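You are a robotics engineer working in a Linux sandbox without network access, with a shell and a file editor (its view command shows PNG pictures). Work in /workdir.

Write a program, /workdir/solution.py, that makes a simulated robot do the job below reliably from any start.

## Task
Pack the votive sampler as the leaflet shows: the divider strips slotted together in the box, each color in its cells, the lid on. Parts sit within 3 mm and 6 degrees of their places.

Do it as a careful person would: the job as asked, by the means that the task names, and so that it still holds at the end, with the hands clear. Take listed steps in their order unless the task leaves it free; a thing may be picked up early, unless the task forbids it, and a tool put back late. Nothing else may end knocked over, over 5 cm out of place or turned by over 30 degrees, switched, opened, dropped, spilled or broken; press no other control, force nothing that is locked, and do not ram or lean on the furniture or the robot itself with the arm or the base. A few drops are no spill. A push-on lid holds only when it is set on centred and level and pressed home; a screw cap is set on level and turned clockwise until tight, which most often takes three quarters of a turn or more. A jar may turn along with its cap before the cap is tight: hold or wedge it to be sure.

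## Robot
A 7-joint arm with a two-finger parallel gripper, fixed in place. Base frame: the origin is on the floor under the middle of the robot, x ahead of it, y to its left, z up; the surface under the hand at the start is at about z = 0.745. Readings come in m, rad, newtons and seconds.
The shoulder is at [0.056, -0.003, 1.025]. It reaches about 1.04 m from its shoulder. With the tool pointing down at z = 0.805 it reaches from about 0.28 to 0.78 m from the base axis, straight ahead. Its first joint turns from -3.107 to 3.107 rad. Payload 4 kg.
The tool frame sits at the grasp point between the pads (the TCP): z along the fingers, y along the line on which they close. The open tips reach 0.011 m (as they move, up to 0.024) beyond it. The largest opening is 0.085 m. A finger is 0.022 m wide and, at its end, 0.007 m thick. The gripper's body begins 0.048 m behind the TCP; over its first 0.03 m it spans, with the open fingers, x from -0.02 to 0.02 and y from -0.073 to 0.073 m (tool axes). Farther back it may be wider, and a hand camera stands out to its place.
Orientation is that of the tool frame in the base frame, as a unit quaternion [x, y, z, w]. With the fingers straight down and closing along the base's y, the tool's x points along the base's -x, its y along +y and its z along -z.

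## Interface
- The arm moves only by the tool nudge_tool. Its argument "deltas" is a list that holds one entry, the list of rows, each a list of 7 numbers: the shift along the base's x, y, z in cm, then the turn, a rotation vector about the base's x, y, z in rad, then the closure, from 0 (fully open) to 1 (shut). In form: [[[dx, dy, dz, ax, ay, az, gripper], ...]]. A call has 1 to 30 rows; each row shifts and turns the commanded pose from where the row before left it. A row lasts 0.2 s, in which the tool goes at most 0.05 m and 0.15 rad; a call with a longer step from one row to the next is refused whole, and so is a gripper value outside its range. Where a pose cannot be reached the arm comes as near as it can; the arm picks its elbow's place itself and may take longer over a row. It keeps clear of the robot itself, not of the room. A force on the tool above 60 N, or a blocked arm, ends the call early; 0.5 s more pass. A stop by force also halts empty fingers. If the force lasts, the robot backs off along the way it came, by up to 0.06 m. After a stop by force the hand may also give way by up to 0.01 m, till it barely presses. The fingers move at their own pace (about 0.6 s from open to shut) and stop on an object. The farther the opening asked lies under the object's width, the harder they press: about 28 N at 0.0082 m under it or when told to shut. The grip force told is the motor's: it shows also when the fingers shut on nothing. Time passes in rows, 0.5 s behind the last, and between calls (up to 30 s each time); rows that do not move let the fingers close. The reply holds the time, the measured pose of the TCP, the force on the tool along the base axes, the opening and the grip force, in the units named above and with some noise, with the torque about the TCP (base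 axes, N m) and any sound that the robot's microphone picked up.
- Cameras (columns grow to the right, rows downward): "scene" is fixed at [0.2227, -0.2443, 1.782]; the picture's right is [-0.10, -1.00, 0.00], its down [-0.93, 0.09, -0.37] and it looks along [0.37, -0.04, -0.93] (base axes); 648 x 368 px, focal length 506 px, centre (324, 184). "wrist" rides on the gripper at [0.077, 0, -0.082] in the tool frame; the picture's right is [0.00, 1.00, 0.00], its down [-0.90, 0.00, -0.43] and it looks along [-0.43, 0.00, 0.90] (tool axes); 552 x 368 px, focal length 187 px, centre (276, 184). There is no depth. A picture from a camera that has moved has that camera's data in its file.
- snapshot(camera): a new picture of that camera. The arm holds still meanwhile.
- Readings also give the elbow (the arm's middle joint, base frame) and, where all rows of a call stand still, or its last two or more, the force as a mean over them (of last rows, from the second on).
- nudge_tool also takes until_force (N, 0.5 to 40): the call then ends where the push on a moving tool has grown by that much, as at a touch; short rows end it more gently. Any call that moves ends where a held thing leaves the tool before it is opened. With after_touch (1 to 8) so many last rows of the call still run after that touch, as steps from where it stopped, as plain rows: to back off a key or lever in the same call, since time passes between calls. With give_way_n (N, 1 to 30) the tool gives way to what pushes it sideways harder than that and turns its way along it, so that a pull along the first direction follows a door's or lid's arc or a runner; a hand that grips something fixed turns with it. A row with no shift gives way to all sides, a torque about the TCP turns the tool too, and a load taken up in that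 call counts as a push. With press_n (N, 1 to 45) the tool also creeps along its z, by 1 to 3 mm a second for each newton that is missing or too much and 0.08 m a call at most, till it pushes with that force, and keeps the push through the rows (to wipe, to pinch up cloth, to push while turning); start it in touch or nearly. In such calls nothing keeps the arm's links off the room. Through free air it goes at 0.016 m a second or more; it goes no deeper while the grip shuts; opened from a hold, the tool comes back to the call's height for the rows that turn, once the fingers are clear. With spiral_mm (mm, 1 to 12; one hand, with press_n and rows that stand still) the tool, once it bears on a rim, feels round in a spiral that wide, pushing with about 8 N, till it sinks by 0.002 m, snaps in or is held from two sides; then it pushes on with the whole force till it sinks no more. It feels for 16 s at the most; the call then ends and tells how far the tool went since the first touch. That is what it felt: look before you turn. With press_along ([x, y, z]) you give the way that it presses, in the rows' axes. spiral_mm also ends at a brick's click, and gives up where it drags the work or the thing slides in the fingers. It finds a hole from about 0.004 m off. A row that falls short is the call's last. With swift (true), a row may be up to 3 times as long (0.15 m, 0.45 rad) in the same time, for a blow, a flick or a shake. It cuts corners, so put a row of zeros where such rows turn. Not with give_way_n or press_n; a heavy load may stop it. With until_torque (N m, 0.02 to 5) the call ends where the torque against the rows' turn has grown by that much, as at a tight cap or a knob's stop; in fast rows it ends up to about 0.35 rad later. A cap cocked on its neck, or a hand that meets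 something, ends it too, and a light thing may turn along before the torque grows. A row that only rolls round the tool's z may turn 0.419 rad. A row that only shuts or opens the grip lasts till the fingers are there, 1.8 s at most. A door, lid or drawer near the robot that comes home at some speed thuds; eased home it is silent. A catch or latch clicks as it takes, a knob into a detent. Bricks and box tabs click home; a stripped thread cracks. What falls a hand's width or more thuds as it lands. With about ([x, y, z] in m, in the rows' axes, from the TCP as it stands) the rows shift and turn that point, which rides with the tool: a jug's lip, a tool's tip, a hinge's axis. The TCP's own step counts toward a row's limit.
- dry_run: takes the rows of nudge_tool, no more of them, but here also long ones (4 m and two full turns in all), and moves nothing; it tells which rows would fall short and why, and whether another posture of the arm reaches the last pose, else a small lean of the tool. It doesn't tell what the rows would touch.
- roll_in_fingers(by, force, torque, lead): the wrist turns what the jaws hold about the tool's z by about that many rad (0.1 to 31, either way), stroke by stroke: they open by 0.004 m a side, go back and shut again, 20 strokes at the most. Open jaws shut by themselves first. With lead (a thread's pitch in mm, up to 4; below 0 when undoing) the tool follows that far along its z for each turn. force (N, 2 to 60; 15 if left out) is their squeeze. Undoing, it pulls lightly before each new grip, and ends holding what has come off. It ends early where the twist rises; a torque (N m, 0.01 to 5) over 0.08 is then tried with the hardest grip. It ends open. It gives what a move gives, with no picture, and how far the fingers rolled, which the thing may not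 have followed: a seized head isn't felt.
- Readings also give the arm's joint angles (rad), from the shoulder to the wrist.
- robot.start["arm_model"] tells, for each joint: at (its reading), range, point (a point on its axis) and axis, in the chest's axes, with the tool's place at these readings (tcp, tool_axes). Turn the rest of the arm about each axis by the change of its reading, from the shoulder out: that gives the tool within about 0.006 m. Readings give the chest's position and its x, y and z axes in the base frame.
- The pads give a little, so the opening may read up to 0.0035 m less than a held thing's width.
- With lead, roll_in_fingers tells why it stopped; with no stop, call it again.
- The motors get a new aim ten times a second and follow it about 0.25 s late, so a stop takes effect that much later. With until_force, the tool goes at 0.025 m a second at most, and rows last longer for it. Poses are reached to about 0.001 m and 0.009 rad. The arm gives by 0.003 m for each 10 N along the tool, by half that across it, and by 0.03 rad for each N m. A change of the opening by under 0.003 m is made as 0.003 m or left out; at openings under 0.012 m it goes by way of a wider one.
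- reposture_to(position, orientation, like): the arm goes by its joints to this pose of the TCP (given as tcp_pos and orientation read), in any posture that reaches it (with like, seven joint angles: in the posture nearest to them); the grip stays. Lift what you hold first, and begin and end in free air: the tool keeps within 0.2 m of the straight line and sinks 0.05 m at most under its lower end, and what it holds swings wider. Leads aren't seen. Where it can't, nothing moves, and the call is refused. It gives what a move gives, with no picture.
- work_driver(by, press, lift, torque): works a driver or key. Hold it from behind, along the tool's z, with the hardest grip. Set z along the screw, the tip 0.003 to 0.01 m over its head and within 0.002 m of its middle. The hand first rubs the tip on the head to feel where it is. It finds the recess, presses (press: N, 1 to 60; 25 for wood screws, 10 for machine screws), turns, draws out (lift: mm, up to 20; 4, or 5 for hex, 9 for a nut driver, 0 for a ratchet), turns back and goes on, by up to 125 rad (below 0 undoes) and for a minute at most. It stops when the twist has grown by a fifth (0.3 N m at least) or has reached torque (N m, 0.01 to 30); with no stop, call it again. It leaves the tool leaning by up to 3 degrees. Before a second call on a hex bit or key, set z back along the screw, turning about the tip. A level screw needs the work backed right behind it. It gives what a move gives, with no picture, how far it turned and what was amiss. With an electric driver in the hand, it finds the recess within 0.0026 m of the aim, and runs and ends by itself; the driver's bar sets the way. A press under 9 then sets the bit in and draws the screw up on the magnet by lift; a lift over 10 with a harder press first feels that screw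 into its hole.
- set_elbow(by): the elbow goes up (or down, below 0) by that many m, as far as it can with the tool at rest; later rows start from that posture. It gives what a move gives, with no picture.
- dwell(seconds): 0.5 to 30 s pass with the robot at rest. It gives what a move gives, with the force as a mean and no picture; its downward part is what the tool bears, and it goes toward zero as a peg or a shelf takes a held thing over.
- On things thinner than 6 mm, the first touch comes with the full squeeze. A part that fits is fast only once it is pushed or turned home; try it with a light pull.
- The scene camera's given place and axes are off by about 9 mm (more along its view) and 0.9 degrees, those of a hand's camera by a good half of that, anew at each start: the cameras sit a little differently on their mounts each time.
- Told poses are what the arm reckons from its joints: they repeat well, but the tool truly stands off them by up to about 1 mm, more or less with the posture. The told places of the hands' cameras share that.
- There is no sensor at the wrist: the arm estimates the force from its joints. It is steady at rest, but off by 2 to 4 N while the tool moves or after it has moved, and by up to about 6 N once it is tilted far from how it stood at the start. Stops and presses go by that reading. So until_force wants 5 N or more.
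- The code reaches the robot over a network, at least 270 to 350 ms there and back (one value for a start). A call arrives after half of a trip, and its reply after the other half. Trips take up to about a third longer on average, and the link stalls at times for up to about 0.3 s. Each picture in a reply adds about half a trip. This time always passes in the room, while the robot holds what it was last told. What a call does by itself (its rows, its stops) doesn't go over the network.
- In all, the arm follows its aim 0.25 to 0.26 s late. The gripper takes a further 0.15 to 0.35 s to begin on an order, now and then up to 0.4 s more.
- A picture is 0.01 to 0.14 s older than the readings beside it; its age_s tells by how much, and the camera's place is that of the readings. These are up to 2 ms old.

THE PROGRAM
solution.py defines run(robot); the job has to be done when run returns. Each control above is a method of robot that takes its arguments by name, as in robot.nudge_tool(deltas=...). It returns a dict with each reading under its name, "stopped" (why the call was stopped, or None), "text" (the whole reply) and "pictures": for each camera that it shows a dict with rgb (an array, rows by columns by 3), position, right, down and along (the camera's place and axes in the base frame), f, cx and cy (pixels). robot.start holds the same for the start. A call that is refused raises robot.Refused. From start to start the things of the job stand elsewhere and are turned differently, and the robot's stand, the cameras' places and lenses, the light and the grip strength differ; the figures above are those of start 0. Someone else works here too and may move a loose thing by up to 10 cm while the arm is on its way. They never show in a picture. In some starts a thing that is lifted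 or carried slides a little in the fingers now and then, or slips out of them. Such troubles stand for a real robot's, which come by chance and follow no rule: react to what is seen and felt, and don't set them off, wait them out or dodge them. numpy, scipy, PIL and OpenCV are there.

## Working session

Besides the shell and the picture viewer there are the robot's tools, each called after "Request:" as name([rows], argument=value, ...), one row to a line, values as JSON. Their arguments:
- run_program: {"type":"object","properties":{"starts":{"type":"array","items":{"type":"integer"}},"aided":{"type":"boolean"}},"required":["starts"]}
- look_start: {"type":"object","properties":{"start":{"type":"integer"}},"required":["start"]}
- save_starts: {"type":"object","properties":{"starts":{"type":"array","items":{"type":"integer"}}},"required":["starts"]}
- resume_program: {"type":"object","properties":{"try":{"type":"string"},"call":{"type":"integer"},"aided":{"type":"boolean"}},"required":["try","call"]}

Start 0 reads:
time: 0.0
tcp_pos: [0.3052, -0.3779, 1.0204]
orientation: [0.001, 1.0, 0.0, 0.0]
wrist_force: [0.0, 0.0, 0.0]
wrist_torque: [0.0, 0.0, 0.0]
finger_gap: 0.0851
gripper_force: 0.0
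joint angles: [-0.988, 0.361, 0.016, 1.496, -0.005, 1.286, -2.138]
elbow: [0.137, -0.1271, 1.4179]
chest position: [0.0003, 0.0002, 1.0249]
chest axes: [[1.0, 0.0, 0.0], [0.0, 1.0, 0.0], [0.0, 0.0, 1.0]]
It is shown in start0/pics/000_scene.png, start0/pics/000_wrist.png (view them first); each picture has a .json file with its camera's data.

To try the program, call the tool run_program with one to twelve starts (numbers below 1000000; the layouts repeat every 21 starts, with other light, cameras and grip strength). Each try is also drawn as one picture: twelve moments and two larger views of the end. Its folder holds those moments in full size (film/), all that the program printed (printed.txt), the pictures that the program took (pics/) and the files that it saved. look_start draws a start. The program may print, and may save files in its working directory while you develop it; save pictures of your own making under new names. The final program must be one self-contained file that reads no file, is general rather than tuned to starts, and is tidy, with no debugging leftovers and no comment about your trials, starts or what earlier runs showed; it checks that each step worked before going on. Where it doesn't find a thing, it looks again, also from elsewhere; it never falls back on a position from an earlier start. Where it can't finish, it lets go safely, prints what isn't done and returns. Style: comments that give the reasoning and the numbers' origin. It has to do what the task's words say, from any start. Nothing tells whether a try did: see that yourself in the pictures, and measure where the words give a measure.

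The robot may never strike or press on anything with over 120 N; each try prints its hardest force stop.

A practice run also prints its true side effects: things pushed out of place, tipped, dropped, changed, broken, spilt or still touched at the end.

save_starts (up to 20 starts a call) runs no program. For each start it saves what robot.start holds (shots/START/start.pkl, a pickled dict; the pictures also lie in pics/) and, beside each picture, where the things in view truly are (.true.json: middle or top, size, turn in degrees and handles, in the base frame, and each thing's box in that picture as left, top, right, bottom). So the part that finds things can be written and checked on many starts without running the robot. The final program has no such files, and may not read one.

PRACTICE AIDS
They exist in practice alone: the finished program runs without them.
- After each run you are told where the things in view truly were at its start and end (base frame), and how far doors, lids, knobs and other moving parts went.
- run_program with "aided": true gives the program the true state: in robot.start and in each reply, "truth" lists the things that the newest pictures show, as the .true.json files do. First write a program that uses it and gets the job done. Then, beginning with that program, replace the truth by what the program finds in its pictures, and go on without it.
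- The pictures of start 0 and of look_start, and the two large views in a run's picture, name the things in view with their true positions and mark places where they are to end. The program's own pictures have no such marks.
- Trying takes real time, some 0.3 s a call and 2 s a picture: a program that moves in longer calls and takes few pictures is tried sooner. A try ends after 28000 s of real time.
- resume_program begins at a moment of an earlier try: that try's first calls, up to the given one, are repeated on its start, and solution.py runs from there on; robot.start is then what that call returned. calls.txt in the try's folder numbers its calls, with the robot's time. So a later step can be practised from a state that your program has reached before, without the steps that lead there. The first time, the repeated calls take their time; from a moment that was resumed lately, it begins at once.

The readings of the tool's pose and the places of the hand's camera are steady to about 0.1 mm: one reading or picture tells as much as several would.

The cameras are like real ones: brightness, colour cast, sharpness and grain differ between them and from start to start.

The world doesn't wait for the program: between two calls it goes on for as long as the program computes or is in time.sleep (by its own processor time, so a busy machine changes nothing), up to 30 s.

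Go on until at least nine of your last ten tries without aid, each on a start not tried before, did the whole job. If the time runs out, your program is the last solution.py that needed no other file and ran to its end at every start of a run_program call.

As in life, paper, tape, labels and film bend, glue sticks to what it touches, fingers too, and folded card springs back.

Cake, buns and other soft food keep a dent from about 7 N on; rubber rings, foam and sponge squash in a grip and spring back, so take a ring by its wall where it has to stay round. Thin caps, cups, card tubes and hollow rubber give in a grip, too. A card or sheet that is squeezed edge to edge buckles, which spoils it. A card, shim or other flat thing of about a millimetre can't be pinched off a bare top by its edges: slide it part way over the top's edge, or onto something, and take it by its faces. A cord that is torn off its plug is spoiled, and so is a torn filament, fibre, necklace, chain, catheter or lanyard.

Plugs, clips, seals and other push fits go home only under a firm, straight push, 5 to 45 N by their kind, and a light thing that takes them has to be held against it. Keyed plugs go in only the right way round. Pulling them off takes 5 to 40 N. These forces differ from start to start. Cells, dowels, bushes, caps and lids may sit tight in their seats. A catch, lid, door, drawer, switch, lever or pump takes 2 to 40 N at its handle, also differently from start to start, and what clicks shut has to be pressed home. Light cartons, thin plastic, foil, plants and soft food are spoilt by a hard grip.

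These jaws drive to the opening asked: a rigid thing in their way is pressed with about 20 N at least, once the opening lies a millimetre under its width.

```bash
cd /workdir; ls -laR . | head -50; cat start0/pics/*.json; nproc; free -g; python3 -c "import sys,cv2,scipy,numpy;print(sys.version,cv2.__version__,scipy.__version__,numpy.__version__)"
```

```text
.:
total 16
drwxr-xr-x  4 agent agent 4096 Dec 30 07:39 .
drwxr-xr-x 22 root  root  4096 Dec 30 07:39 ..
drwxr-xr-x  2 agent agent 4096 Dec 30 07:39 pics
drwxr-xr-x  3 agent agent 4096 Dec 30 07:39 start0

./pics:
total 8
drwxr-xr-x 2 agent agent 4096 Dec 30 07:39 .
drwxr-xr-x 4 agent agent 4096 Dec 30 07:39 ..

./start0:
total 12
drwxr-xr-x 3 agent agent 4096 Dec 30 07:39 .
drwxr-xr-x 4 agent agent 4096 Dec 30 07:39 ..
drwxr-xr-x 2 agent agent 4096 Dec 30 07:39 pics

./start0/pics:
total 632
drwxr-xr-x 2 agent agent   4096 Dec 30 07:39 .
drwxr-xr-x 3 agent agent   4096 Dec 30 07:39 ..
-rw-r--r-- 1 agent agent    199 Jan  1  1970 000_scene.json
-rw-r--r-- 1 agent agent 380032 Jan  1  1970 000_scene.png
-rw-r--r-- 1 agent agent    196 Jan  1  1970 000_wrist.json
-rw-r--r-- 1 agent agent 248165 Jan  1  1970 000_wrist.png
{"position": [0.2227, -0.2443, 1.782], "right": [-0.0991, -0.9951, 0.0], "down": [-0.9256, 0.0922, -0.3672], "along": [0.3654, -0.0364, -0.9302], "f": 505.5, "cx": 324.0, "cy": 184.0, "age_s": 0.022}{"position": [0.2276, -0.3779, 1.1018], "right": [0.0007, 1.0, 0.0008], "down": [0.9029, -0.0009, 0.4298], "along": [0.4298, 0.0005, -0.9029], "f": 187.2, "cx": 276.0, "cy": 184.0, "age_s": 0.036}2
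               total        used        free      shared  buff/cache   available
Mem:               3           0           3           0           0           3
Swap:              0           0           0
3.13.15 (main, Aug  5 2026, 12:25:43) [GCC 15.3.0] 4.12.0 1.16.1 2.3.5
```

View /workdir/start0/pics/000_scene.png

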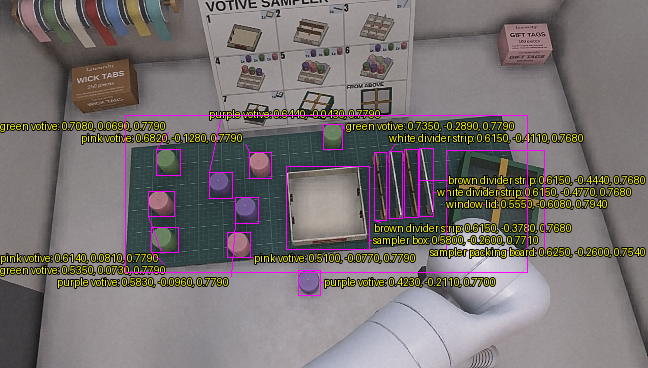

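View /workdir/start0/pics/000_wrist.png

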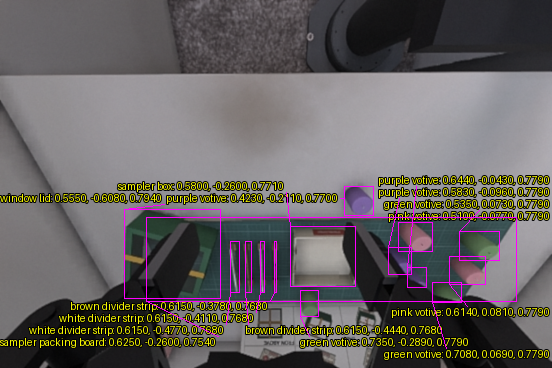

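Request:
save_starts(starts=[0,1,2,3,4,5,6,7,8,9,10,11,12,13,14,15,16,17,18,19])

```text
shots/0: start.pkl, pics/000_scene.true.json, pics/000_wrist.true.json
shots/1: start.pkl, pics/000_scene.true.json, pics/000_wrist.true.json
shots/2: start.pkl, pics/000_scene.true.json, pics/000_wrist.true.json
shots/3: start.pkl, pics/000_scene.true.json, pics/000_wrist.true.json
shots/4: start.pkl, pics/000_scene.true.json, pics/000_wrist.true.json
shots/5: start.pkl, pics/000_scene.true.json, pics/000_wrist.true.json
shots/6: start.pkl, pics/000_scene.true.json, pics/000_wrist.true.json
shots/7: start.pkl, pics/000_scene.true.json, pics/000_wrist.true.json
shots/8: start.pkl, pics/000_scene.true.json, pics/000_wrist.true.json
shots/9: start.pkl, pics/000_scene.true.json, pics/000_wrist.true.json
shots/10: start.pkl, pics/000_scene.true.json, pics/000_wrist.true.json
shots/11: start.pkl, pics/000_scene.true.json, pics/000_wrist.true.json
shots/12: start.pkl, pics/000_scene.true.json, pics/000_wrist.true.json
shots/13: start.pkl, pics/000_scene.true.json, pics/000_wrist.true.json
shots/14: start.pkl, pics/000_scene.true.json, pics/000_wrist.true.json
shots/15: start.pkl, pics/000_scene.true.json, pics/000_wrist.true.json
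shots/16: start.pkl, pics/000_scene.true.json, pics/000_wrist.true.json
shots/17: start.pkl, pics/000_scene.true.json, pics/000_wrist.true.json
shots/18: start.pkl, pics/000_scene.true.json, pics/000_wrist.true.json
shots/19: start.pkl, pics/000_scene.true.json, pics/000_wrist.true.json
```

Request:
look_start(start=1)

```text
time: 0.0
tcp_pos: [0.452, -0.3017, 1.066]
orientation: [0.0, 1.0, 0.0, 0.0]
wrist_force: [0.0, 0.0, 0.0]
wrist_torque: [0.0, 0.0, 0.0]
finger_gap: 0.0853
gripper_force: 0.1
joint angles: [-0.405, 0.457, 0.431, 1.229, -0.187, 1.492, -2.332]
elbow: [0.2309, -0.08, 1.401]
chest position: [0.0001, 0.0, 1.0248]
chest axes: [[1.0, 0.0, 0.0], [0.0, 1.0, 0.0], [0.0, 0.0, 1.0]]
pictures: runs/002_start1/pics/000_scene.png, runs/002_start1/pics/000_wrist.png
```

View /workdir/runs/002_start1/pics/000_scene.png

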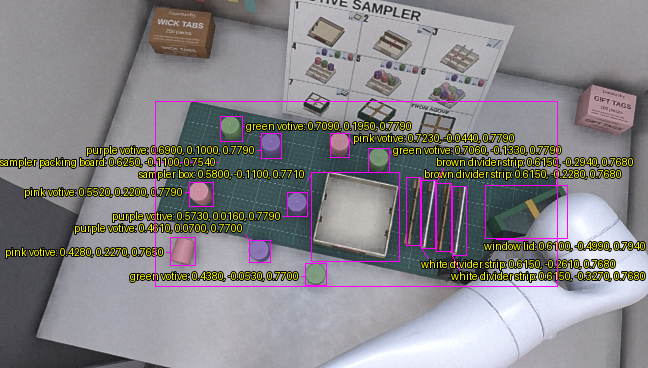

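```bash
cd /workdir; ls -R shots/0 runs; cat shots/0/pics/000_scene.true.json; echo; python3 -c "
import pickle
d=pickle.load(open('shots/0/start.pkl','rb'))
for k,v in d.items():
    if k!='pictures': print(k,':',v)
print({k:{a:(b if a!='rgb' else b.shape) for a,b in v.items()} for k,v in d['pictures'].items()})
"
```

```text
runs:
002_start1

runs/002_start1:
pics

runs/002_start1/pics:
000_scene.json
000_scene.png
000_wrist.json
000_wrist.png

shots/0:
pics
start.pkl

shots/0/pics:
000_scene.json
000_scene.png
000_scene.true.json
000_wrist.json
000_wrist.png
000_wrist.true.json
{"time_s": 0.0, "things": [{"name": "brown divider strip", "centre": [0.615, -0.378, 0.768], "size": [0.146, 0.003, 0.028], "yaw": 0.0, "tilt": 0, "foot_top_z": [0.754, 0.782], "box": [374, 152, 386, 220]}, {"name": "white divider strip", "centre": [0.615, -0.411, 0.768], "size": [0.146, 0.003, 0.028], "yaw": 0.0, "tilt": 0, "foot_top_z": [0.754, 0.782], "box": [389, 151, 402, 218]}, {"name": "brown divider strip", "centre": [0.615, -0.444, 0.768], "size": [0.146, 0.003, 0.028], "yaw": 0.0, "tilt": 0, "foot_top_z": [0.754, 0.782], "box": [404, 149, 418, 217]}, {"name": "white divider strip", "centre": [0.615, -0.477, 0.768], "size": [0.146, 0.003, 0.028], "yaw": 0.0, "tilt": 0, "foot_top_z": [0.754, 0.782], "box": [419, 148, 433, 216]}, {"name": "pink votive", "centre": [0.51, -0.077, 0.779], "size": [0.042, 0.042, 0.05], "yaw": -88.0, "tilt": 0, "foot_top_z": [0.754, 0.803], "box": [227, 232, 250, 257]}, {"name": "pink votive", "centre": [0.682, -0.128, 0.779], "size": [0.042, 0.042, 0.05], "yaw": -72.0, "tilt": 0, "foot_top_z": [0.754, 0.803], "box": [249, 152, 271, 178]}, {"name": "pink votive", "centre": [0.614, 0.081, 0.779], "size": [0.042, 0.042, 0.05], "yaw": 1.0, "tilt": 0, "foot_top_z":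 [0.754, 0.803], "box": [148, 191, 174, 216]}, {"name": "green votive", "centre": [0.535, 0.073, 0.779], "size": [0.042, 0.042, 0.05], "yaw": -88.0, "tilt": 0, "foot_top_z": [0.754, 0.803], "box": [151, 227, 178, 252]}, {"name": "green votive", "centre": [0.735, -0.289, 0.779], "size": [0.042, 0.042, 0.05], "yaw": 79.0, "tilt": 0, "foot_top_z": [0.754, 0.803], "box": [323, 124, 342, 149]}, {"name": "green votive", "centre": [0.708, 0.069, 0.779], "size": [0.042, 0.042, 0.05], "yaw": 71.0, "tilt": 0, "foot_top_z": [0.754, 0.803], "box": [156, 149, 180, 175]}, {"name": "purple votive", "centre": [0.423, -0.211, 0.77], "size": [0.042, 0.042, 0.05], "yaw": 29.0, "tilt": 0, "foot_top_z": [0.745, 0.794], "box": [298, 270, 320, 295]}, {"name": "purple votive", "centre": [0.583, -0.096, 0.779], "size": [0.042, 0.042, 0.05], "yaw": 1.0, "tilt": 0, "foot_top_z": [0.754, 0.803], "box": [235, 197, 258, 223]}, {"name": "purple votive", "centre": [0.644, -0.043, 0.779], "size": [0.042, 0.042, 0.05], "yaw": -166.0, "tilt": 0, "foot_top_z": [0.754, 0.803], "box": [209, 172, 232, 198]}, {"name": "window lid", "centre": [0.555, -0.608, 0.794], "size": [0.161, 0.161, 0.08], "yaw": 69.0, "tilt": 0, "foot_top_z": [0.754, 0.834], "box": [446, 150, 544, 250]}, {"name": "sampler box", "centre": [0.58, -0.26, 0.771], "size": [0.161, 0.161, 0.034], "yaw": -90.0, "tilt": 0, "foot_top_z": [0.754, 0.788], "box": [286, 166, 369, 249]}, {"name": "sampler packing board", "centre": [0.625, -0.26, 0.754], "size": [0.84, 0.28, 0.018], "yaw": -90.0, "tilt": 0, "foot_top_z": [0.745, 0.763], "box": [125, 115, 527, 272]}]}
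stopped : None
text : time: 0.0
tcp_pos: [0.3052, -0.3779, 1.0204]
orientation: [0.001, 1.0, 0.0, 0.0]
wrist_force: [0.0, 0.0, 0.0]
wrist_torque: [0.0, 0.0, 0.0]
finger_gap: 0.0851
gripper_force: 0.0
joint angles: [-0.988, 0.361, 0.016, 1.496, -0.005, 1.286, -2.138]
elbow: [0.137, -0.1271, 1.4179]
chest position: [0.0003, 0.0002, 1.0249]
chest axes: [[1.0, 0.0, 0.0], [0.0, 1.0, 0.0], [0.0, 0.0, 1.0]]
time : 0.0
tcp_pos : [0.3052, -0.3779, 1.0204]
orientation : [0.001, 1.0, 0.0, 0.0]
wrist_force : [0.0, 0.0, 0.0]
wrist_torque : [0.0, 0.0, 0.0]
finger_gap : 0.0851
gripper_force : 0.0
joint angles : [-0.988, 0.361, 0.016, 1.496, -0.005, 1.286, -2.138]
elbow : [0.137, -0.1271, 1.4179]
chest position : [0.0003, 0.0002, 1.0249]
chest axes : [[1.0, 0.0, 0.0], [0.0, 1.0, 0.0], [0.0, 0.0, 1.0]]
arm_model : {'at': [-0.98751, 0.36093, 0.01553, 1.49505, -0.00576, 1.28561, -2.13873], 'range': [[-3.05433, 3.05433], [-2.19911, 2.19911], [-3.05433, 3.05433], [0.03491, 2.53073], [-3.05433, 3.05433], [-2.04204, 2.04204], [-3.05433, 3.05433]], 'point': [[0.06, 0.0, -0.1284], [0.0555, -0.003, 0.0], [0.0911, -0.0685, 0.1968], [0.1374, -0.127, 0.3936], [0.2502, -0.2923, 0.335], [0.3049, -0.378, 0.3052], [0.3051, -0.3779, 0.1377]], 'axis': [[0.0, 0.0, 1.0], [0.8347, 0.5507, 0.0], [-0.1944, 0.2947, -0.9356], [0.8426, 0.5385, -0.0055], [-0.5155, 0.8095, 0.2812], [0.8435, 0.5371, 0.0], [0.0, 0.0001, 1.0]], 'slides': [False, False, False, False, False, False, False], 'tcp': [0.3051, -0.3779, -0.0043], 'tool_axes': [[-1.0, 0.001, 0.0], [0.001, 1.0, -0.0001], [0.0, -0.0001, -1.0]]}
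{'scene': {'position': array([ 0.2227, -0.2443,  1.782 ]), 'right': array([-0.0991, -0.9951,  0.    ]), 'down': array([-0.9256,  0.0922, -0.3672]), 'along': array([ 0.3654, -0.0364, -0.9302]), 'f': 505.5, 'cx': 324.0, 'cy': 184.0, 'age_s': 0.022, 'rgb': (368, 648, 3)}, 'wrist': {'position': array([ 0.2276, -0.3779,  1.1018]), 'right': array([7.e-04, 1.e+00, 8.e-04]), 'down': array([ 9.029e-01, -9.000e-04,  4.298e-01]), 'along': array([ 4.298e-01,  5.000e-04, -9.029e-01]), 'f': 187.2, 'cx': 276.0, 'cy': 184.0, 'age_s': 0.036, 'rgb': (368, 552, 3)}}
```

```bash
cd /workdir; cat > survey.py <<'E'
import pickle,json,numpy as np,cv2
ims=[]
for s in range(20):
    d=pickle.load(open(f'shots/{s}/start.pkl','rb'))
    t=json.load(open(f'shots/{s}/pics/000_scene.true.json'))
    t2=json.load(open(f'shots/{s}/pics/000_wrist.true.json'))
    print('---',s,d['tcp_pos'],d['chest position'],d['pictures']['scene']['position'],d['pictures']['scene']['f'],d['pictures']['wrist']['f'])
    seen={}
    for x in t['things']+t2['things']:
        seen[(x['name'],tuple(x['centre']))]=x
    for x in seen.values():
        if 'votive' in x['name'] and x['tilt']==0: continue
        print('  ',x['name'],x['centre'],x['size'],x['yaw'],x['tilt'],x['foot_top_z'], {k:v for k,v in x.items() if k not in('name','centre','size','yaw','tilt','foot_top_z','box')})
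    print('   n votives',sum('votive' in k[0] for k in seen))
    im=d['pictures']['scene']['rgb'].copy()
    cv2.putText(im,str(s),(5,360),0,1,(255,255,0),2)
    ims.append(im)
for k in range(0,20,6):
    g=ims[k:k+6]
    while len(g)<6:g.append(np.zeros_like(ims[0]))
    m=np.vstack([np.hstack(g[i:i+2]) for i in range(0,6,2)])
    cv2.imwrite(f'pics/m{k}.png',m[:,:,::-1])
E
python3 survey.py
```

```text
--- 0 [0.3052, -0.3779, 1.0204] [0.0003, 0.0002, 1.0249] [ 0.2227 -0.2443  1.782 ] 505.5 187.2
   brown divider strip [0.615, -0.378, 0.768] [0.146, 0.003, 0.028] 0.0 0 [0.754, 0.782] {}
   white divider strip [0.615, -0.411, 0.768] [0.146, 0.003, 0.028] 0.0 0 [0.754, 0.782] {}
   brown divider strip [0.615, -0.444, 0.768] [0.146, 0.003, 0.028] 0.0 0 [0.754, 0.782] {}
   white divider strip [0.615, -0.477, 0.768] [0.146, 0.003, 0.028] 0.0 0 [0.754, 0.782] {}
   window lid [0.555, -0.608, 0.794] [0.161, 0.161, 0.08] 69.0 0 [0.754, 0.834] {}
   sampler box [0.58, -0.26, 0.771] [0.161, 0.161, 0.034] -90.0 0 [0.754, 0.788] {}
   sampler packing board [0.625, -0.26, 0.754] [0.84, 0.28, 0.018] -90.0 0 [0.745, 0.763] {}
   n votives 9
--- 1 [0.452, -0.3017, 1.066] [0.0001, 0.0, 1.0248] [ 0.3399 -0.0692  1.8168] 505.5 187.2
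   brown divider strip [0.615, -0.228, 0.768] [0.146, 0.003, 0.028] 0.0 0 [0.754, 0.782] {}
   white divider strip [0.615, -0.261, 0.768] [0.146, 0.003, 0.028] 0.0 0 [0.754, 0.782] {}
   brown divider strip [0.615, -0.294, 0.768] [0.146, 0.003, 0.028] 0.0 0 [0.754, 0.782] {}
   white divider strip [0.615, -0.327, 0.768] [0.146, 0.003, 0.028] 0.0 0 [0.754, 0.782] {}
   pink votive [0.428, 0.227, 0.765] [0.042, 0.042, 0.05] -95.0 88 [0.736, 0.795] {}
   window lid [0.61, -0.499, 0.794] [0.161, 0.161, 0.08] 127.0 0 [0.754, 0.834] {}
   sampler box [0.58, -0.11, 0.771] [0.161, 0.161, 0.034] -90.0 0 [0.754, 0.788] {}
   sampler packing board [0.625, -0.11, 0.754] [0.84, 0.28, 0.018] -90.0 0 [0.745, 0.763] {}
   n votives 9
--- 2 [0.3922, -0.2399, 1.1025] [0.0001, 0.0, 1.0247] [ 0.3991 -0.0094  1.816 ] 447.0 187.2
   brown divider strip [0.665, -0.278, 0.768] [0.146, 0.003, 0.028] 0.0 0 [0.754, 0.782] {}
   white divider strip [0.665, -0.311, 0.768] [0.146, 0.003, 0.028] 0.0 0 [0.754, 0.782] {}
   brown divider strip [0.665, -0.344, 0.768] [0.146, 0.003, 0.028] 0.0 0 [0.754, 0.782] {}
   white divider strip [0.665, -0.377, 0.768] [0.146, 0.003, 0.028] 0.0 0 [0.754, 0.782] {}
   window lid [0.619, -0.513, 0.794] [0.161, 0.161, 0.08] -126.0 0 [0.754, 0.834] {}
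   sampler box [0.63, -0.16, 0.771] [0.161, 0.161, 0.034] -90.0 0 [0.754, 0.788] {}
   n votives 9
--- 3 [0.2965, -0.351, 1.0961] [0.0, 0.0001, 1.0247] [0.0631 0.2935 1.4504] 494.5 187.2
   brown divider strip [0.665, -0.328, 0.768] [0.146, 0.003, 0.028] 0.0 0 [0.754, 0.782] {}
   white divider strip [0.665, -0.361, 0.768] [0.146, 0.003, 0.028] 0.0 0 [0.754, 0.782] {}
   brown divider strip [0.665, -0.394, 0.768] [0.146, 0.003, 0.028] 0.0 0 [0.754, 0.782] {}
   white divider strip [0.665, -0.427, 0.768] [0.146, 0.003, 0.028] 0.0 0 [0.754, 0.782] {}
   window lid [0.663, -0.627, 0.794] [0.161, 0.161, 0.08] -159.0 0 [0.754, 0.834] {}
   n votives 9
--- 4 [0.477, -0.261, 1.04] [-0.0002, -0.0001, 1.0247] [0.3699 0.0518 1.772 ] 407.2 187.2
   brown divider strip [0.615, -0.278, 0.768] [0.146, 0.003, 0.028] 0.0 0 [0.754, 0.782] {}
   white divider strip [0.615, -0.311, 0.768] [0.146, 0.003, 0.028] 0.0 0 [0.754, 0.782] {}
   brown divider strip [0.615, -0.344, 0.768] [0.146, 0.003, 0.028] 0.0 0 [0.754, 0.782] {}
   white divider strip [0.615, -0.377, 0.768] [0.146, 0.003, 0.028] 0.0 0 [0.754, 0.782] {}
   window lid [0.55, -0.545, 0.793] [0.161, 0.161, 0.08] -107.0 5 [0.745, 0.842] {}
   sampler box [0.58, -0.16, 0.771] [0.161, 0.161, 0.034] -90.0 0 [0.754, 0.788] {}
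   sampler packing board [0.625, -0.16, 0.754] [0.84, 0.28, 0.018] -90.0 0 [0.745, 0.763] {}
   n votives 9
--- 5 [0.4558, 0.0599, 1.0599] [0.0, -0.0001, 1.0248] [ 0.323  -0.2339  1.8641] 505.5 187.2
   brown divider strip [0.615, -0.228, 0.768] [0.146, 0.003, 0.028] 0.0 0 [0.754, 0.782] {}
   white divider strip [0.615, -0.261, 0.768] [0.146, 0.003, 0.028] 0.0 0 [0.754, 0.782] {}
   brown divider strip [0.615, -0.294, 0.768] [0.146, 0.003, 0.028] 0.0 0 [0.754, 0.782] {}
   white divider strip [0.615, -0.327, 0.768] [0.146, 0.003, 0.028] 0.0 0 [0.754, 0.782] {}
   green votive [0.462, 0.111, 0.773] [0.042, 0.042, 0.05] -28.0 15 [0.742, 0.805] {}
   window lid [0.546, -0.487, 0.794] [0.161, 0.161, 0.08] -115.0 5 [0.745, 0.842] {}
   sampler box [0.58, -0.11, 0.771] [0.161, 0.161, 0.034] -90.0 0 [0.754, 0.788] {}
   sampler packing board [0.625, -0.11, 0.754] [0.84, 0.28, 0.018] -90.0 0 [0.745, 0.763] {}
   n votives 9
--- 6 [0.3643, -0.2808, 1.0223] [0.0001, 0.0, 1.0248] [ 0.3592 -0.361   1.793 ] 312.7 187.2
   brown divider strip [0.615, -0.328, 0.768] [0.146, 0.003, 0.028] 0.0 0 [0.754, 0.782] {}
   white divider strip [0.615, -0.361, 0.768] [0.146, 0.003, 0.028] 0.0 0 [0.754, 0.782] {}
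   brown divider strip [0.615, -0.394, 0.768] [0.146, 0.003, 0.028] 0.0 0 [0.754, 0.782] {}
   white divider strip [0.615, -0.427, 0.768] [0.146, 0.003, 0.028] 0.0 0 [0.754, 0.782] {}
   pink votive [0.427, -0.058, 0.765] [0.042, 0.042, 0.05] -89.0 88 [0.736, 0.795] {}
   window lid [0.527, -0.549, 0.794] [0.161, 0.161, 0.08] 11.0 0 [0.754, 0.834] {}
   sampler box [0.58, -0.21, 0.771] [0.161, 0.161, 0.034] -90.0 0 [0.754, 0.788] {}
   sampler packing board [0.625, -0.21, 0.754] [0.84, 0.28, 0.018] -90.0 0 [0.745, 0.763] {}
   n votives 9
--- 7 [0.2677, -0.3736, 1.0012] [0.0, 0.0001, 1.025] [ 6.3200e-02 -1.8000e-03  2.1474e+00] 505.5 187.2
   brown divider strip [0.615, -0.328, 0.768] [0.146, 0.003, 0.028] 0.0 0 [0.754, 0.782] {}
   white divider strip [0.615, -0.361, 0.768] [0.146, 0.003, 0.028] 0.0 0 [0.754, 0.782] {}
   brown divider strip [0.615, -0.394, 0.768] [0.146, 0.003, 0.028] 0.0 0 [0.754, 0.782] {}
   white divider strip [0.615, -0.427, 0.768] [0.146, 0.003, 0.028] 0.0 0 [0.754, 0.782] {}
   window lid [0.593, -0.571, 0.794] [0.161, 0.161, 0.08] 104.0 0 [0.754, 0.834] {}
   sampler box [0.58, -0.21, 0.771] [0.161, 0.161, 0.034] -90.0 0 [0.754, 0.788] {}
   n votives 9
--- 8 [0.4345, 0.1515, 1.0624] [0.0001, 0.0, 1.0247] [0.3118 0.1699 1.895 ] 348.0 187.2
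   brown divider strip [0.615, -0.028, 0.768] [0.146, 0.003, 0.028] 0.0 0 [0.754, 0.782] {}
   white divider strip [0.615, -0.061, 0.768] [0.146, 0.003, 0.028] 0.0 0 [0.754, 0.782] {}
   brown divider strip [0.615, -0.094, 0.768] [0.146, 0.003, 0.028] 0.0 0 [0.754, 0.782] {}
   white divider strip [0.615, -0.127, 0.768] [0.146, 0.003, 0.028] 0.0 0 [0.754, 0.782] {}
   window lid [0.613, -0.336, 0.794] [0.161, 0.161, 0.08] 126.0 4 [0.745, 0.842] {}
   sampler box [0.58, 0.09, 0.771] [0.161, 0.161, 0.034] -90.0 0 [0.754, 0.788] {}
   sampler packing board [0.625, 0.09, 0.754] [0.84, 0.28, 0.018] -90.0 0 [0.745, 0.763] {}
   n votives 9
--- 9 [0.3742, -0.3086, 1.0763] [0.0002, -0.0001, 1.0247] [ 0.2614 -0.0713  1.7845] 505.5 187.2
   brown divider strip [0.615, -0.228, 0.768] [0.146, 0.003, 0.028] 0.0 0 [0.754, 0.782] {}
   white divider strip [0.615, -0.261, 0.768] [0.146, 0.003, 0.028] 0.0 0 [0.754, 0.782] {}
   brown divider strip [0.615, -0.294, 0.768] [0.146, 0.003, 0.028] 0.0 0 [0.754, 0.782] {}
   white divider strip [0.615, -0.327, 0.768] [0.146, 0.003, 0.028] 0.0 0 [0.754, 0.782] {}
   green votive [0.434, 0.186, 0.765] [0.042, 0.042, 0.05] -87.0 88 [0.736, 0.795] {}
   green votive [0.81, 0.18, 0.765] [0.042, 0.042, 0.05] 90.0 88 [0.737, 0.794] {}
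   window lid [0.582, -0.503, 0.794] [0.161, 0.161, 0.08] -5.0 0 [0.754, 0.834] {}
   sampler box [0.58, -0.11, 0.771] [0.161, 0.161, 0.034] -90.0 0 [0.754, 0.788] {}
   n votives 9
--- 10 [0.4407, 0.2407, 1.053] [-0.0001, 0.0, 1.0248] [ 0.1776 -0.5839  1.7013] 351.9 187.2
   brown divider strip [0.665, -0.278, 0.768] [0.146, 0.003, 0.028] 0.0 0 [0.754, 0.782] {}
   white divider strip [0.665, -0.311, 0.768] [0.146, 0.003, 0.028] 0.0 0 [0.754, 0.782] {}
   brown divider strip [0.665, -0.344, 0.768] [0.146, 0.003, 0.028] 0.0 0 [0.754, 0.782] {}
   white divider strip [0.665, -0.377, 0.768] [0.146, 0.003, 0.028] 0.0 0 [0.754, 0.782] {}
   pink votive [0.487, 0.116, 0.765] [0.042, 0.042, 0.05] 97.0 88 [0.736, 0.795] {}
   window lid [0.612, -0.531, 0.794] [0.161, 0.161, 0.08] 79.0 0 [0.754, 0.834] {}
   n votives 9
--- 11 [0.4385, -0.3216, 1.059] [-0.0, 0.0001, 1.0247] [0.2047 0.3266 1.6219] 433.2 187.2
   brown divider strip [0.615, -0.228, 0.768] [0.146, 0.003, 0.028] 0.0 0 [0.754, 0.782] {}
   white divider strip [0.615, -0.261, 0.768] [0.146, 0.003, 0.028] 0.0 0 [0.754, 0.782] {}
   brown divider strip [0.615, -0.294, 0.768] [0.146, 0.003, 0.028] 0.0 0 [0.754, 0.782] {}
   white divider strip [0.615, -0.327, 0.768] [0.146, 0.003, 0.028] 0.0 0 [0.754, 0.782] {}
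   window lid [0.547, -0.506, 0.792] [0.161, 0.161, 0.08] 28.0 4 [0.745, 0.84] {}
   sampler box [0.58, -0.11, 0.771] [0.161, 0.161, 0.034] -90.0 0 [0.754, 0.788] {}
   sampler packing board [0.625, -0.11, 0.754] [0.84, 0.28, 0.018] -90.0 0 [0.745, 0.763] {}
   n votives 9
--- 12 [0.3696, -0.3428, 1.0557] [0.0002, 0.0, 1.0248] [ 0.2774 -0.2256  1.8445] 505.5 187.2
   brown divider strip [0.615, -0.378, 0.768] [0.146, 0.003, 0.028] 0.0 0 [0.754, 0.782] {}
   white divider strip [0.615, -0.411, 0.768] [0.146, 0.003, 0.028] 0.0 0 [0.754, 0.782] {}
   brown divider strip [0.615, -0.444, 0.768] [0.146, 0.003, 0.028] 0.0 0 [0.754, 0.782] {}
   white divider strip [0.615, -0.477, 0.768] [0.146, 0.003, 0.028] 0.0 0 [0.754, 0.782] {}
   pink votive [0.462, 0.094, 0.773] [0.042, 0.042, 0.05] -133.0 15 [0.742, 0.805] {}
   window lid [0.597, -0.625, 0.794] [0.161, 0.161, 0.08] 51.0 0 [0.754, 0.834] {}
   sampler box [0.58, -0.26, 0.771] [0.161, 0.161, 0.034] -90.0 0 [0.754, 0.788] {}
   sampler packing board [0.625, -0.26, 0.754] [0.84, 0.28, 0.018] -90.0 0 [0.745, 0.763] {}
   n votives 9
--- 13 [0.4179, -0.3473, 1.0787] [-0.0001, -0.0001, 1.0248] [ 0.3646 -0.2827  1.9001] 307.6 187.2
   brown divider strip [0.665, -0.278, 0.768] [0.146, 0.003, 0.028] 0.0 0 [0.754, 0.782] {}
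   white divider strip [0.665, -0.311, 0.768] [0.146, 0.003, 0.028] 0.0 0 [0.754, 0.782] {}
   brown divider strip [0.665, -0.344, 0.768] [0.146, 0.003, 0.028] 0.0 0 [0.754, 0.782] {}
   white divider strip [0.665, -0.377, 0.768] [0.146, 0.003, 0.028] 0.0 0 [0.754, 0.782] {}
   green votive [0.479, 0.05, 0.765] [0.042, 0.042, 0.05] 82.0 88 [0.74, 0.79] {}
   window lid [0.637, -0.579, 0.794] [0.161, 0.161, 0.08] 45.0 4 [0.745, 0.842] {}
   sampler box [0.63, -0.16, 0.771] [0.161, 0.161, 0.034] -90.0 0 [0.754, 0.788] {}
   n votives 9
--- 14 [0.5014, 0.1908, 1.0203] [0.0001, -0.0001, 1.0249] [ 0.4048 -0.4949  1.3002] 199.6 187.2
   brown divider strip [0.615, -0.228, 0.768] [0.146, 0.003, 0.028] 0.0 0 [0.754, 0.782] {}
   white divider strip [0.615, -0.261, 0.768] [0.146, 0.003, 0.028] 0.0 0 [0.754, 0.782] {}
   brown divider strip [0.615, -0.294, 0.768] [0.146, 0.003, 0.028] 0.0 0 [0.754, 0.782] {}
   white divider strip [0.615, -0.327, 0.768] [0.146, 0.003, 0.028] 0.0 0 [0.754, 0.782] {}
   green votive [0.818, 0.21, 0.765] [0.042, 0.042, 0.05] -82.0 88 [0.74, 0.79] {}
   window lid [0.591, -0.485, 0.794] [0.161, 0.161, 0.08] 174.0 0 [0.754, 0.834] {}
   sampler box [0.58, -0.11, 0.771] [0.161, 0.161, 0.034] -90.0 0 [0.754, 0.788] {}
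   sampler packing board [0.625, -0.11, 0.754] [0.84, 0.28, 0.018] -90.0 0 [0.745, 0.763] {}
   n votives 9
--- 15 [0.455, 0.064, 1.0741] [0.0001, 0.0002, 1.0248] [ 0.387  -0.2575  1.8672] 505.5 187.2
   brown divider strip [0.665, -0.228, 0.768] [0.146, 0.003, 0.028] 0.0 0 [0.754, 0.782] {}
   white divider strip [0.665, -0.261, 0.768] [0.146, 0.003, 0.028] 0.0 0 [0.754, 0.782] {}
   brown divider strip [0.665, -0.294, 0.768] [0.146, 0.003, 0.028] 0.0 0 [0.754, 0.782] {}
   white divider strip [0.665, -0.327, 0.768] [0.146, 0.003, 0.028] 0.0 0 [0.754, 0.782] {}
   window lid [0.624, -0.527, 0.794] [0.161, 0.161, 0.08] -111.0 0 [0.754, 0.834] {}
   sampler box [0.63, -0.11, 0.771] [0.161, 0.161, 0.034] -90.0 0 [0.754, 0.788] {}
   sampler packing board [0.675, -0.11, 0.754] [0.84, 0.28, 0.018] -90.0 0 [0.745, 0.763] {}
   n votives 9
--- 16 [0.4312, 0.1589, 1.0876] [0.0001, 0.0001, 1.0248] [ 0.3574 -0.2157  1.8488] 505.5 187.2
   brown divider strip [0.665, -0.278, 0.768] [0.146, 0.003, 0.028] 0.0 0 [0.754, 0.782] {}
   white divider strip [0.665, -0.311, 0.768] [0.146, 0.003, 0.028] 0.0 0 [0.754, 0.782] {}
   brown divider strip [0.665, -0.344, 0.768] [0.146, 0.003, 0.028] 0.0 0 [0.754, 0.782] {}
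   white divider strip [0.665, -0.377, 0.768] [0.146, 0.003, 0.028] 0.0 0 [0.754, 0.782] {}
   green votive [0.863, 0.179, 0.765] [0.042, 0.042, 0.05] -99.0 88 [0.74, 0.79] {}
   window lid [0.675, -0.572, 0.794] [0.161, 0.161, 0.08] 109.0 0 [0.754, 0.834] {}
   n votives 9
--- 17 [0.3469, -0.3514, 1.0273] [0.0001, -0.0001, 1.0248] [0.1165 0.2204 1.6257] 456.1 187.2
   brown divider strip [0.615, -0.278, 0.768] [0.146, 0.003, 0.028] 0.0 0 [0.754, 0.782] {}
   white divider strip [0.615, -0.311, 0.768] [0.146, 0.003, 0.028] 0.0 0 [0.754, 0.782] {}
   brown divider strip [0.615, -0.344, 0.768] [0.146, 0.003, 0.028] 0.0 0 [0.754, 0.782] {}
   white divider strip [0.615, -0.377, 0.768] [0.146, 0.003, 0.028] 0.0 0 [0.754, 0.782] {}
   window lid [0.606, -0.559, 0.794] [0.161, 0.161, 0.08] -101.0 0 [0.754, 0.834] {}
   sampler box [0.58, -0.16, 0.771] [0.161, 0.161, 0.034] -90.0 0 [0.754, 0.788] {}
   sampler packing board [0.625, -0.16, 0.754] [0.84, 0.28, 0.018] -90.0 0 [0.745, 0.763] {}
   n votives 9
--- 18 [0.3989, 0.2913, 1.0229] [-0.0001, 0.0001, 1.0249] [ 0.4048 -0.1928  1.8358] 460.9 187.2
   brown divider strip [0.665, -0.178, 0.768] [0.146, 0.003, 0.028] 0.0 0 [0.754, 0.782] {}
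   white divider strip [0.665, -0.211, 0.768] [0.146, 0.003, 0.028] 0.0 0 [0.754, 0.782] {}
   brown divider strip [0.665, -0.244, 0.768] [0.146, 0.003, 0.028] 0.0 0 [0.754, 0.782] {}
   white divider strip [0.665, -0.277, 0.768] [0.146, 0.003, 0.028] 0.0 0 [0.754, 0.782] {}
   window lid [0.686, -0.459, 0.794] [0.161, 0.161, 0.08] -142.0 0 [0.754, 0.834] {}
   n votives 9
--- 19 [0.3254, -0.3249, 1.0017] [-0.0001, -0.0001, 1.0248] [0.2227 0.2996 1.6144] 471.3 187.2
   brown divider strip [0.665, -0.278, 0.768] [0.146, 0.003, 0.028] 0.0 0 [0.754, 0.782] {}
   white divider strip [0.665, -0.311, 0.768] [0.146, 0.003, 0.028] 0.0 0 [0.754, 0.782] {}
   brown divider strip [0.665, -0.344, 0.768] [0.146, 0.003, 0.028] 0.0 0 [0.754, 0.782] {}
   white divider strip [0.665, -0.377, 0.768] [0.146, 0.003, 0.028] 0.0 0 [0.754, 0.782] {}
   window lid [0.686, -0.537, 0.794] [0.161, 0.161, 0.08] -150.0 0 [0.754, 0.834] {}
   sampler box [0.63, -0.16, 0.771] [0.161, 0.161, 0.034] -90.0 0 [0.754, 0.788] {}
   n votives 9
```

View /workdir/pics/m0.png

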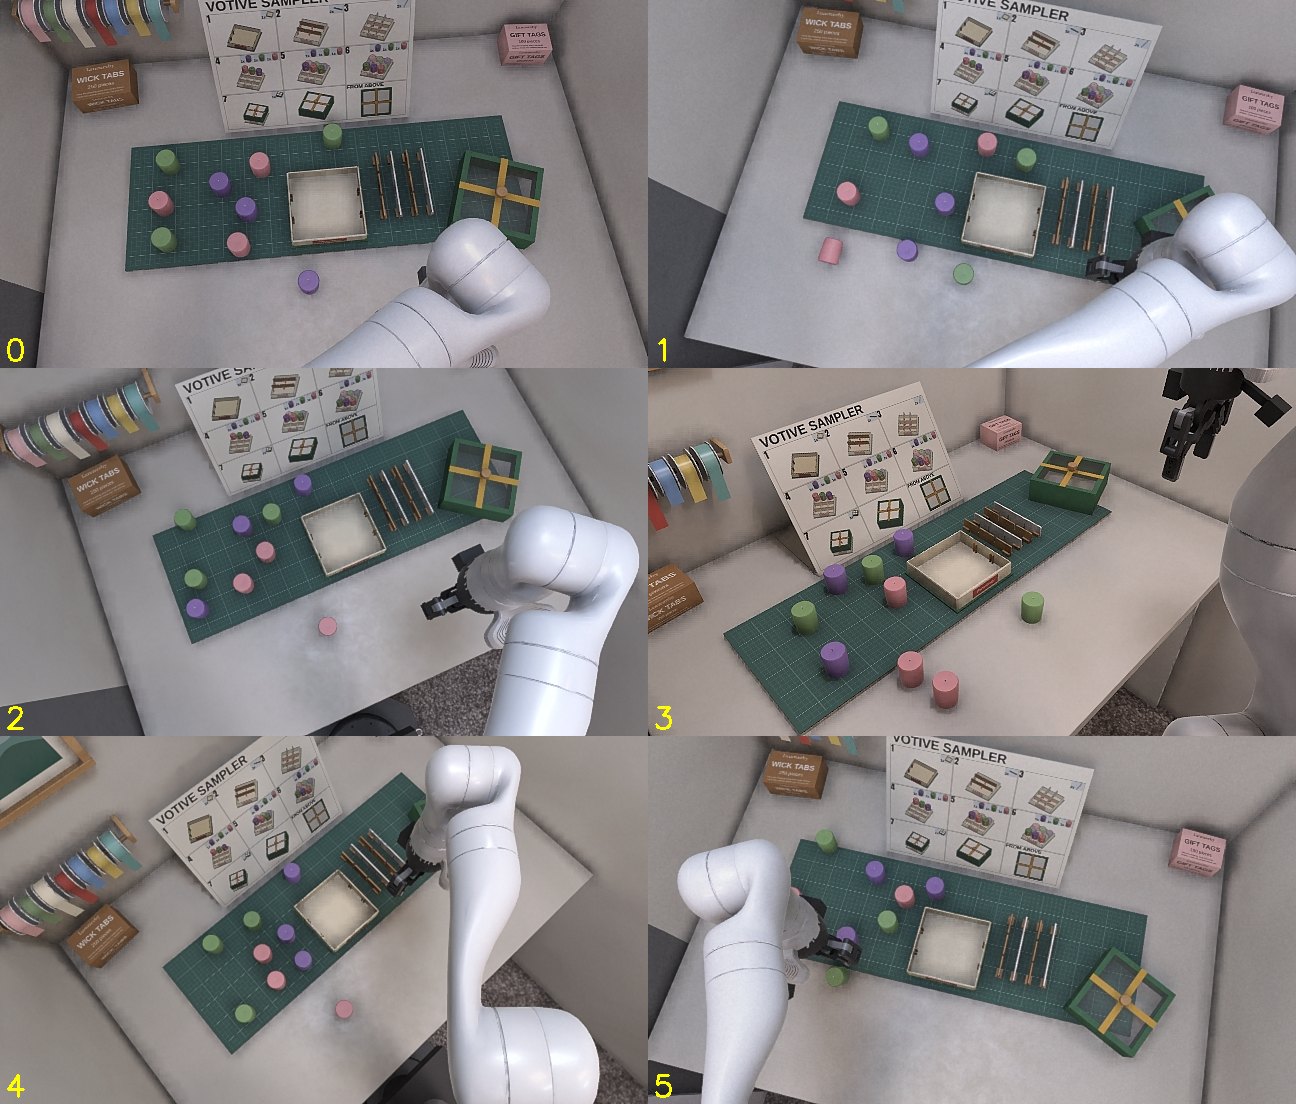

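View /workdir/pics/m6.png

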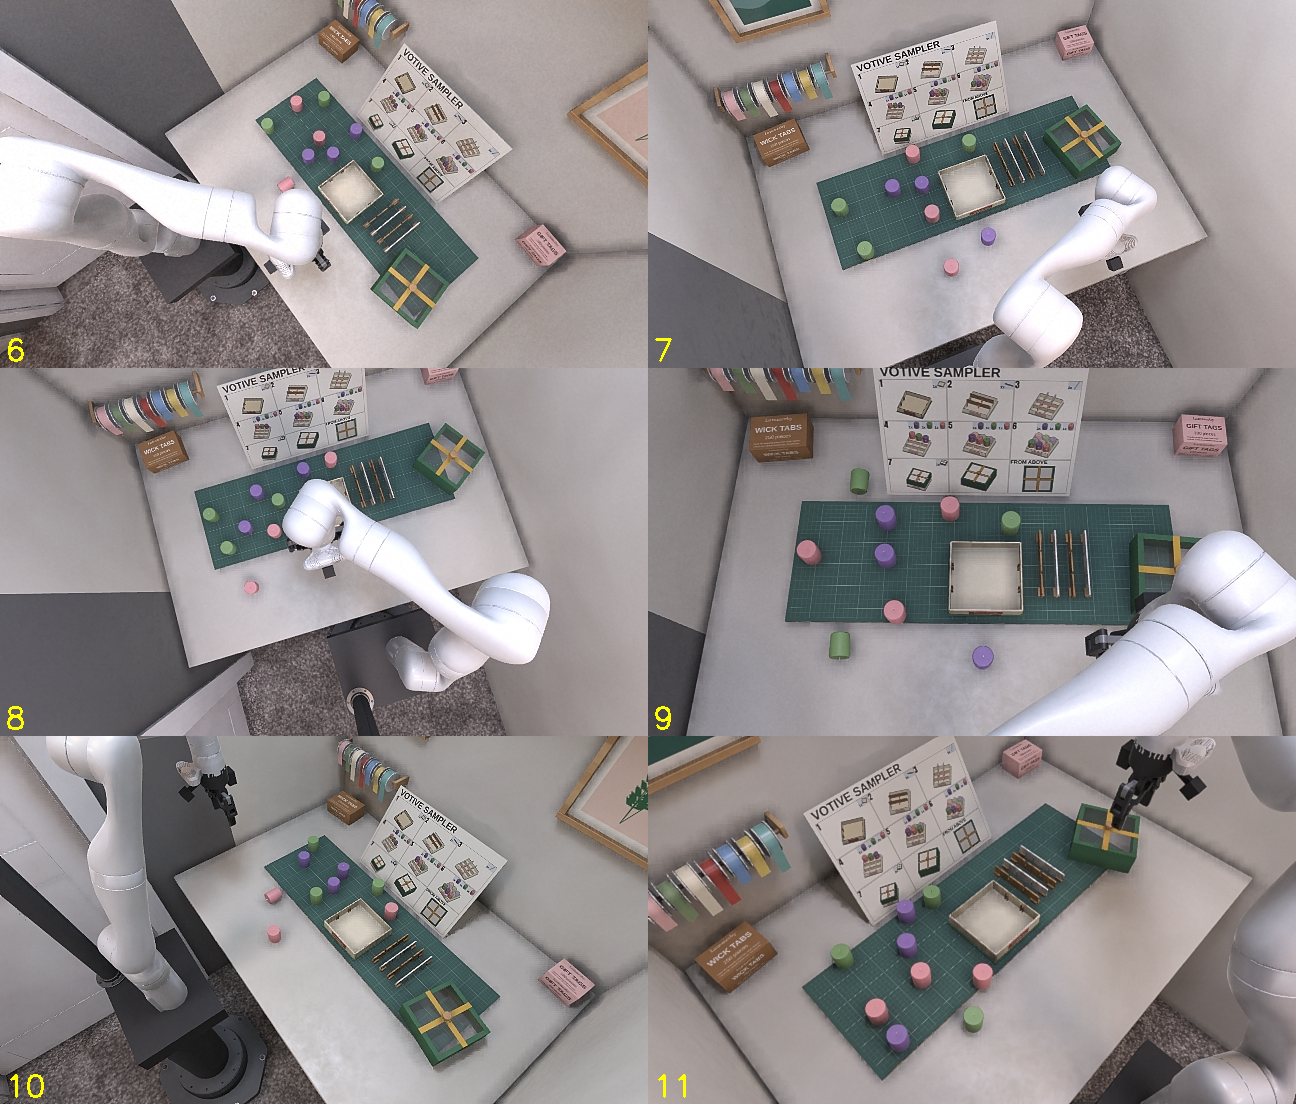

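View /workdir/pics/m12.png

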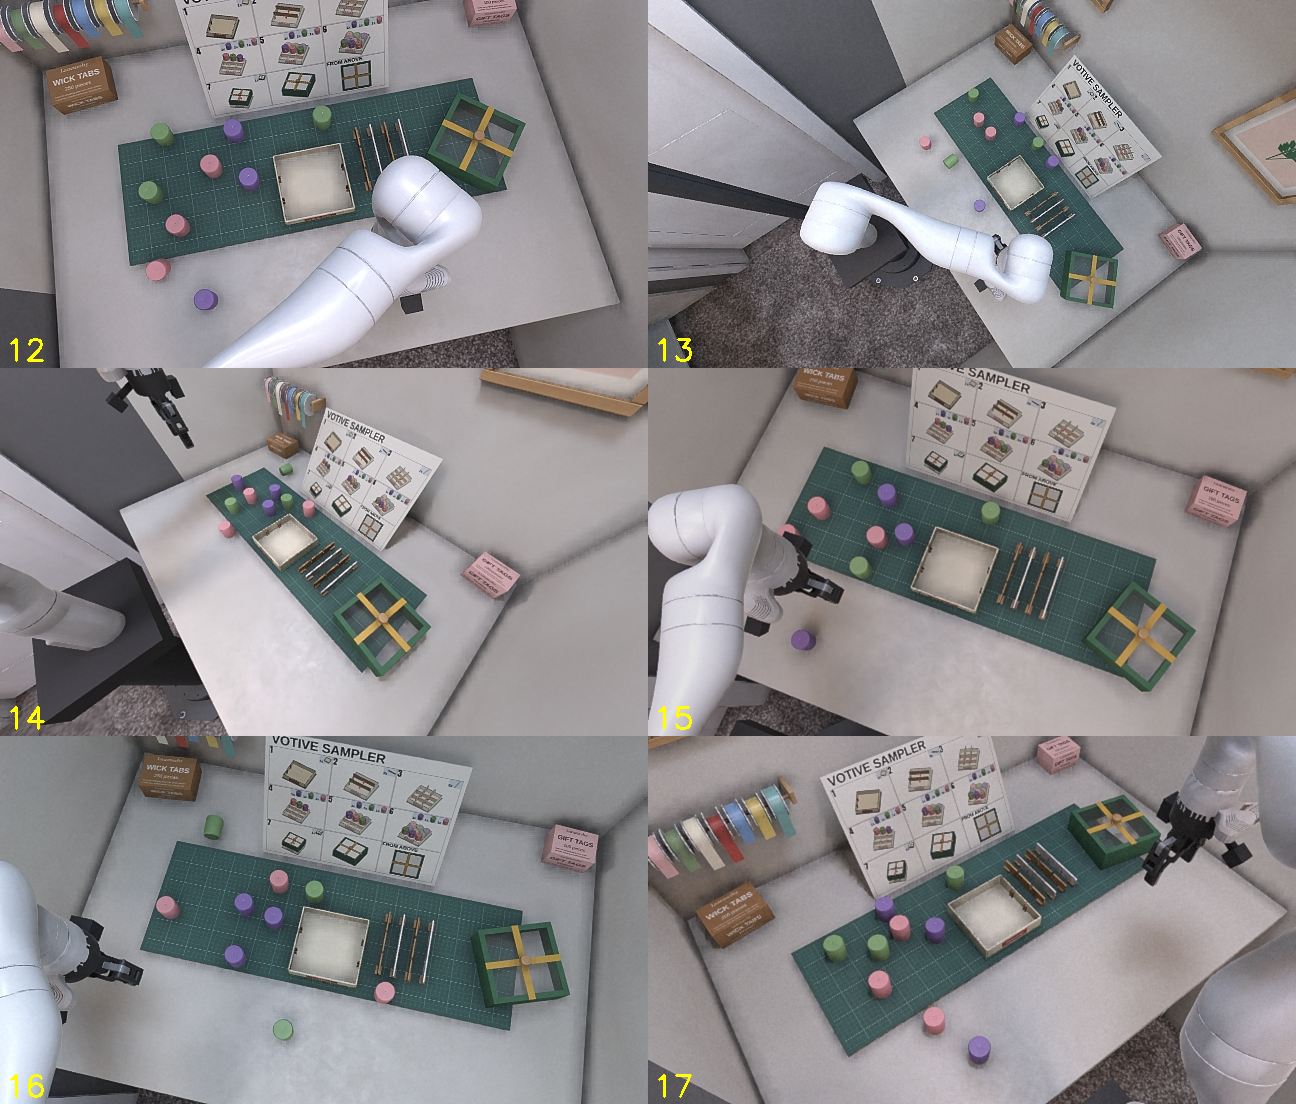

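```bash
cd /workdir; cat > solution.py <<'E'
import numpy as np, cv2
from scipy.spatial.transform import Rotation as Rot

DOWN = Rot.from_quat([0,1,0,0])
class Arm:
    def __init__(s, robot):
        s.r=robot; s.last=robot.start; s.g=0.0
    def pose(s):
        return np.array(s.last['tcp_pos']), Rot.from_quat(s.last['orientation'])
    def go(s,p,R=None,g=None,step=0.04,**kw):
        p0,R0=s.pose()
        if R is None: R=R0
        if g is not None: s.g=g
        d=np.array(p)-p0; w=(R*R0.inv()).as_rotvec()
        n=int(max(1,np.ceil(np.linalg.norm(d)/step),np.ceil(np.linalg.norm(w)/0.14)))
        rows=[[*(d/n*100),*(w/n),s.g]]*n
        rows=[[float(x) for x in r] for r in rows]
        s.last=s.r.nudge_tool(deltas=[rows],**kw)
        p1,R1=s.pose()
        print('go',np.round(p,4),'err mm',np.round((p1-p)*1000,1),'rot err',np.round((R1*R.inv()).as_rotvec(),4),s.last['stopped'],s.last['time'],list(s.last['pictures']))
        return s.last
def run(robot):
    a=Arm(robot)
    print(robot.start.keys())
    def tilt(deg,yaw=0): return Rot.from_euler('z',yaw,degrees=True)*Rot.from_euler('y',-deg,degrees=True)*DOWN
    r=a.go([0.60,-0.26,0.95],DOWN); print(r['text'])
    r=robot.snapshot(camera='wrist'); print(r['text'], r.keys())
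    a.go([0.70,-0.26,0.93],tilt(25)); robot.snapshot(camera='wrist')
    for y in (-0.16,-0.26,-0.36):
        for x,z in ((0.80,0.97),(0.775,0.90),(0.75,0.85)):
            a.go([x,y,z],tilt(30)); robot.snapshot(camera='wrist')
        a.go([0.72,y,0.97],tilt(30))
    a.go([0.60,-0.26,0.90],DOWN)
    a.go([0.63,-0.26,0.83],DOWN); robot.snapshot(camera='wrist')
    a.go([0.60,-0.26,0.83],DOWN); robot.snapshot(camera='wrist')
    a.go([0.63,-0.43,0.83],DOWN); robot.snapshot(camera='wrist')
    a.go([0.615,-0.40,0.83],tilt(0,-90)); robot.snapshot(camera='wrist')
    a.go([0.615,-0.40,0.83],tilt(20,-90)); robot.snapshot(camera='wrist')
    a.go([0.58,-0.27,0.83],tilt(0,-90)); robot.snapshot(camera='wrist')
    a.go([0.58,-0.27,0.90],tilt(0,0))
    a.go([0.555,-0.608,0.90],tilt(0,0)); robot.snapshot(camera='wrist')
E
```

```text
(no output)
```

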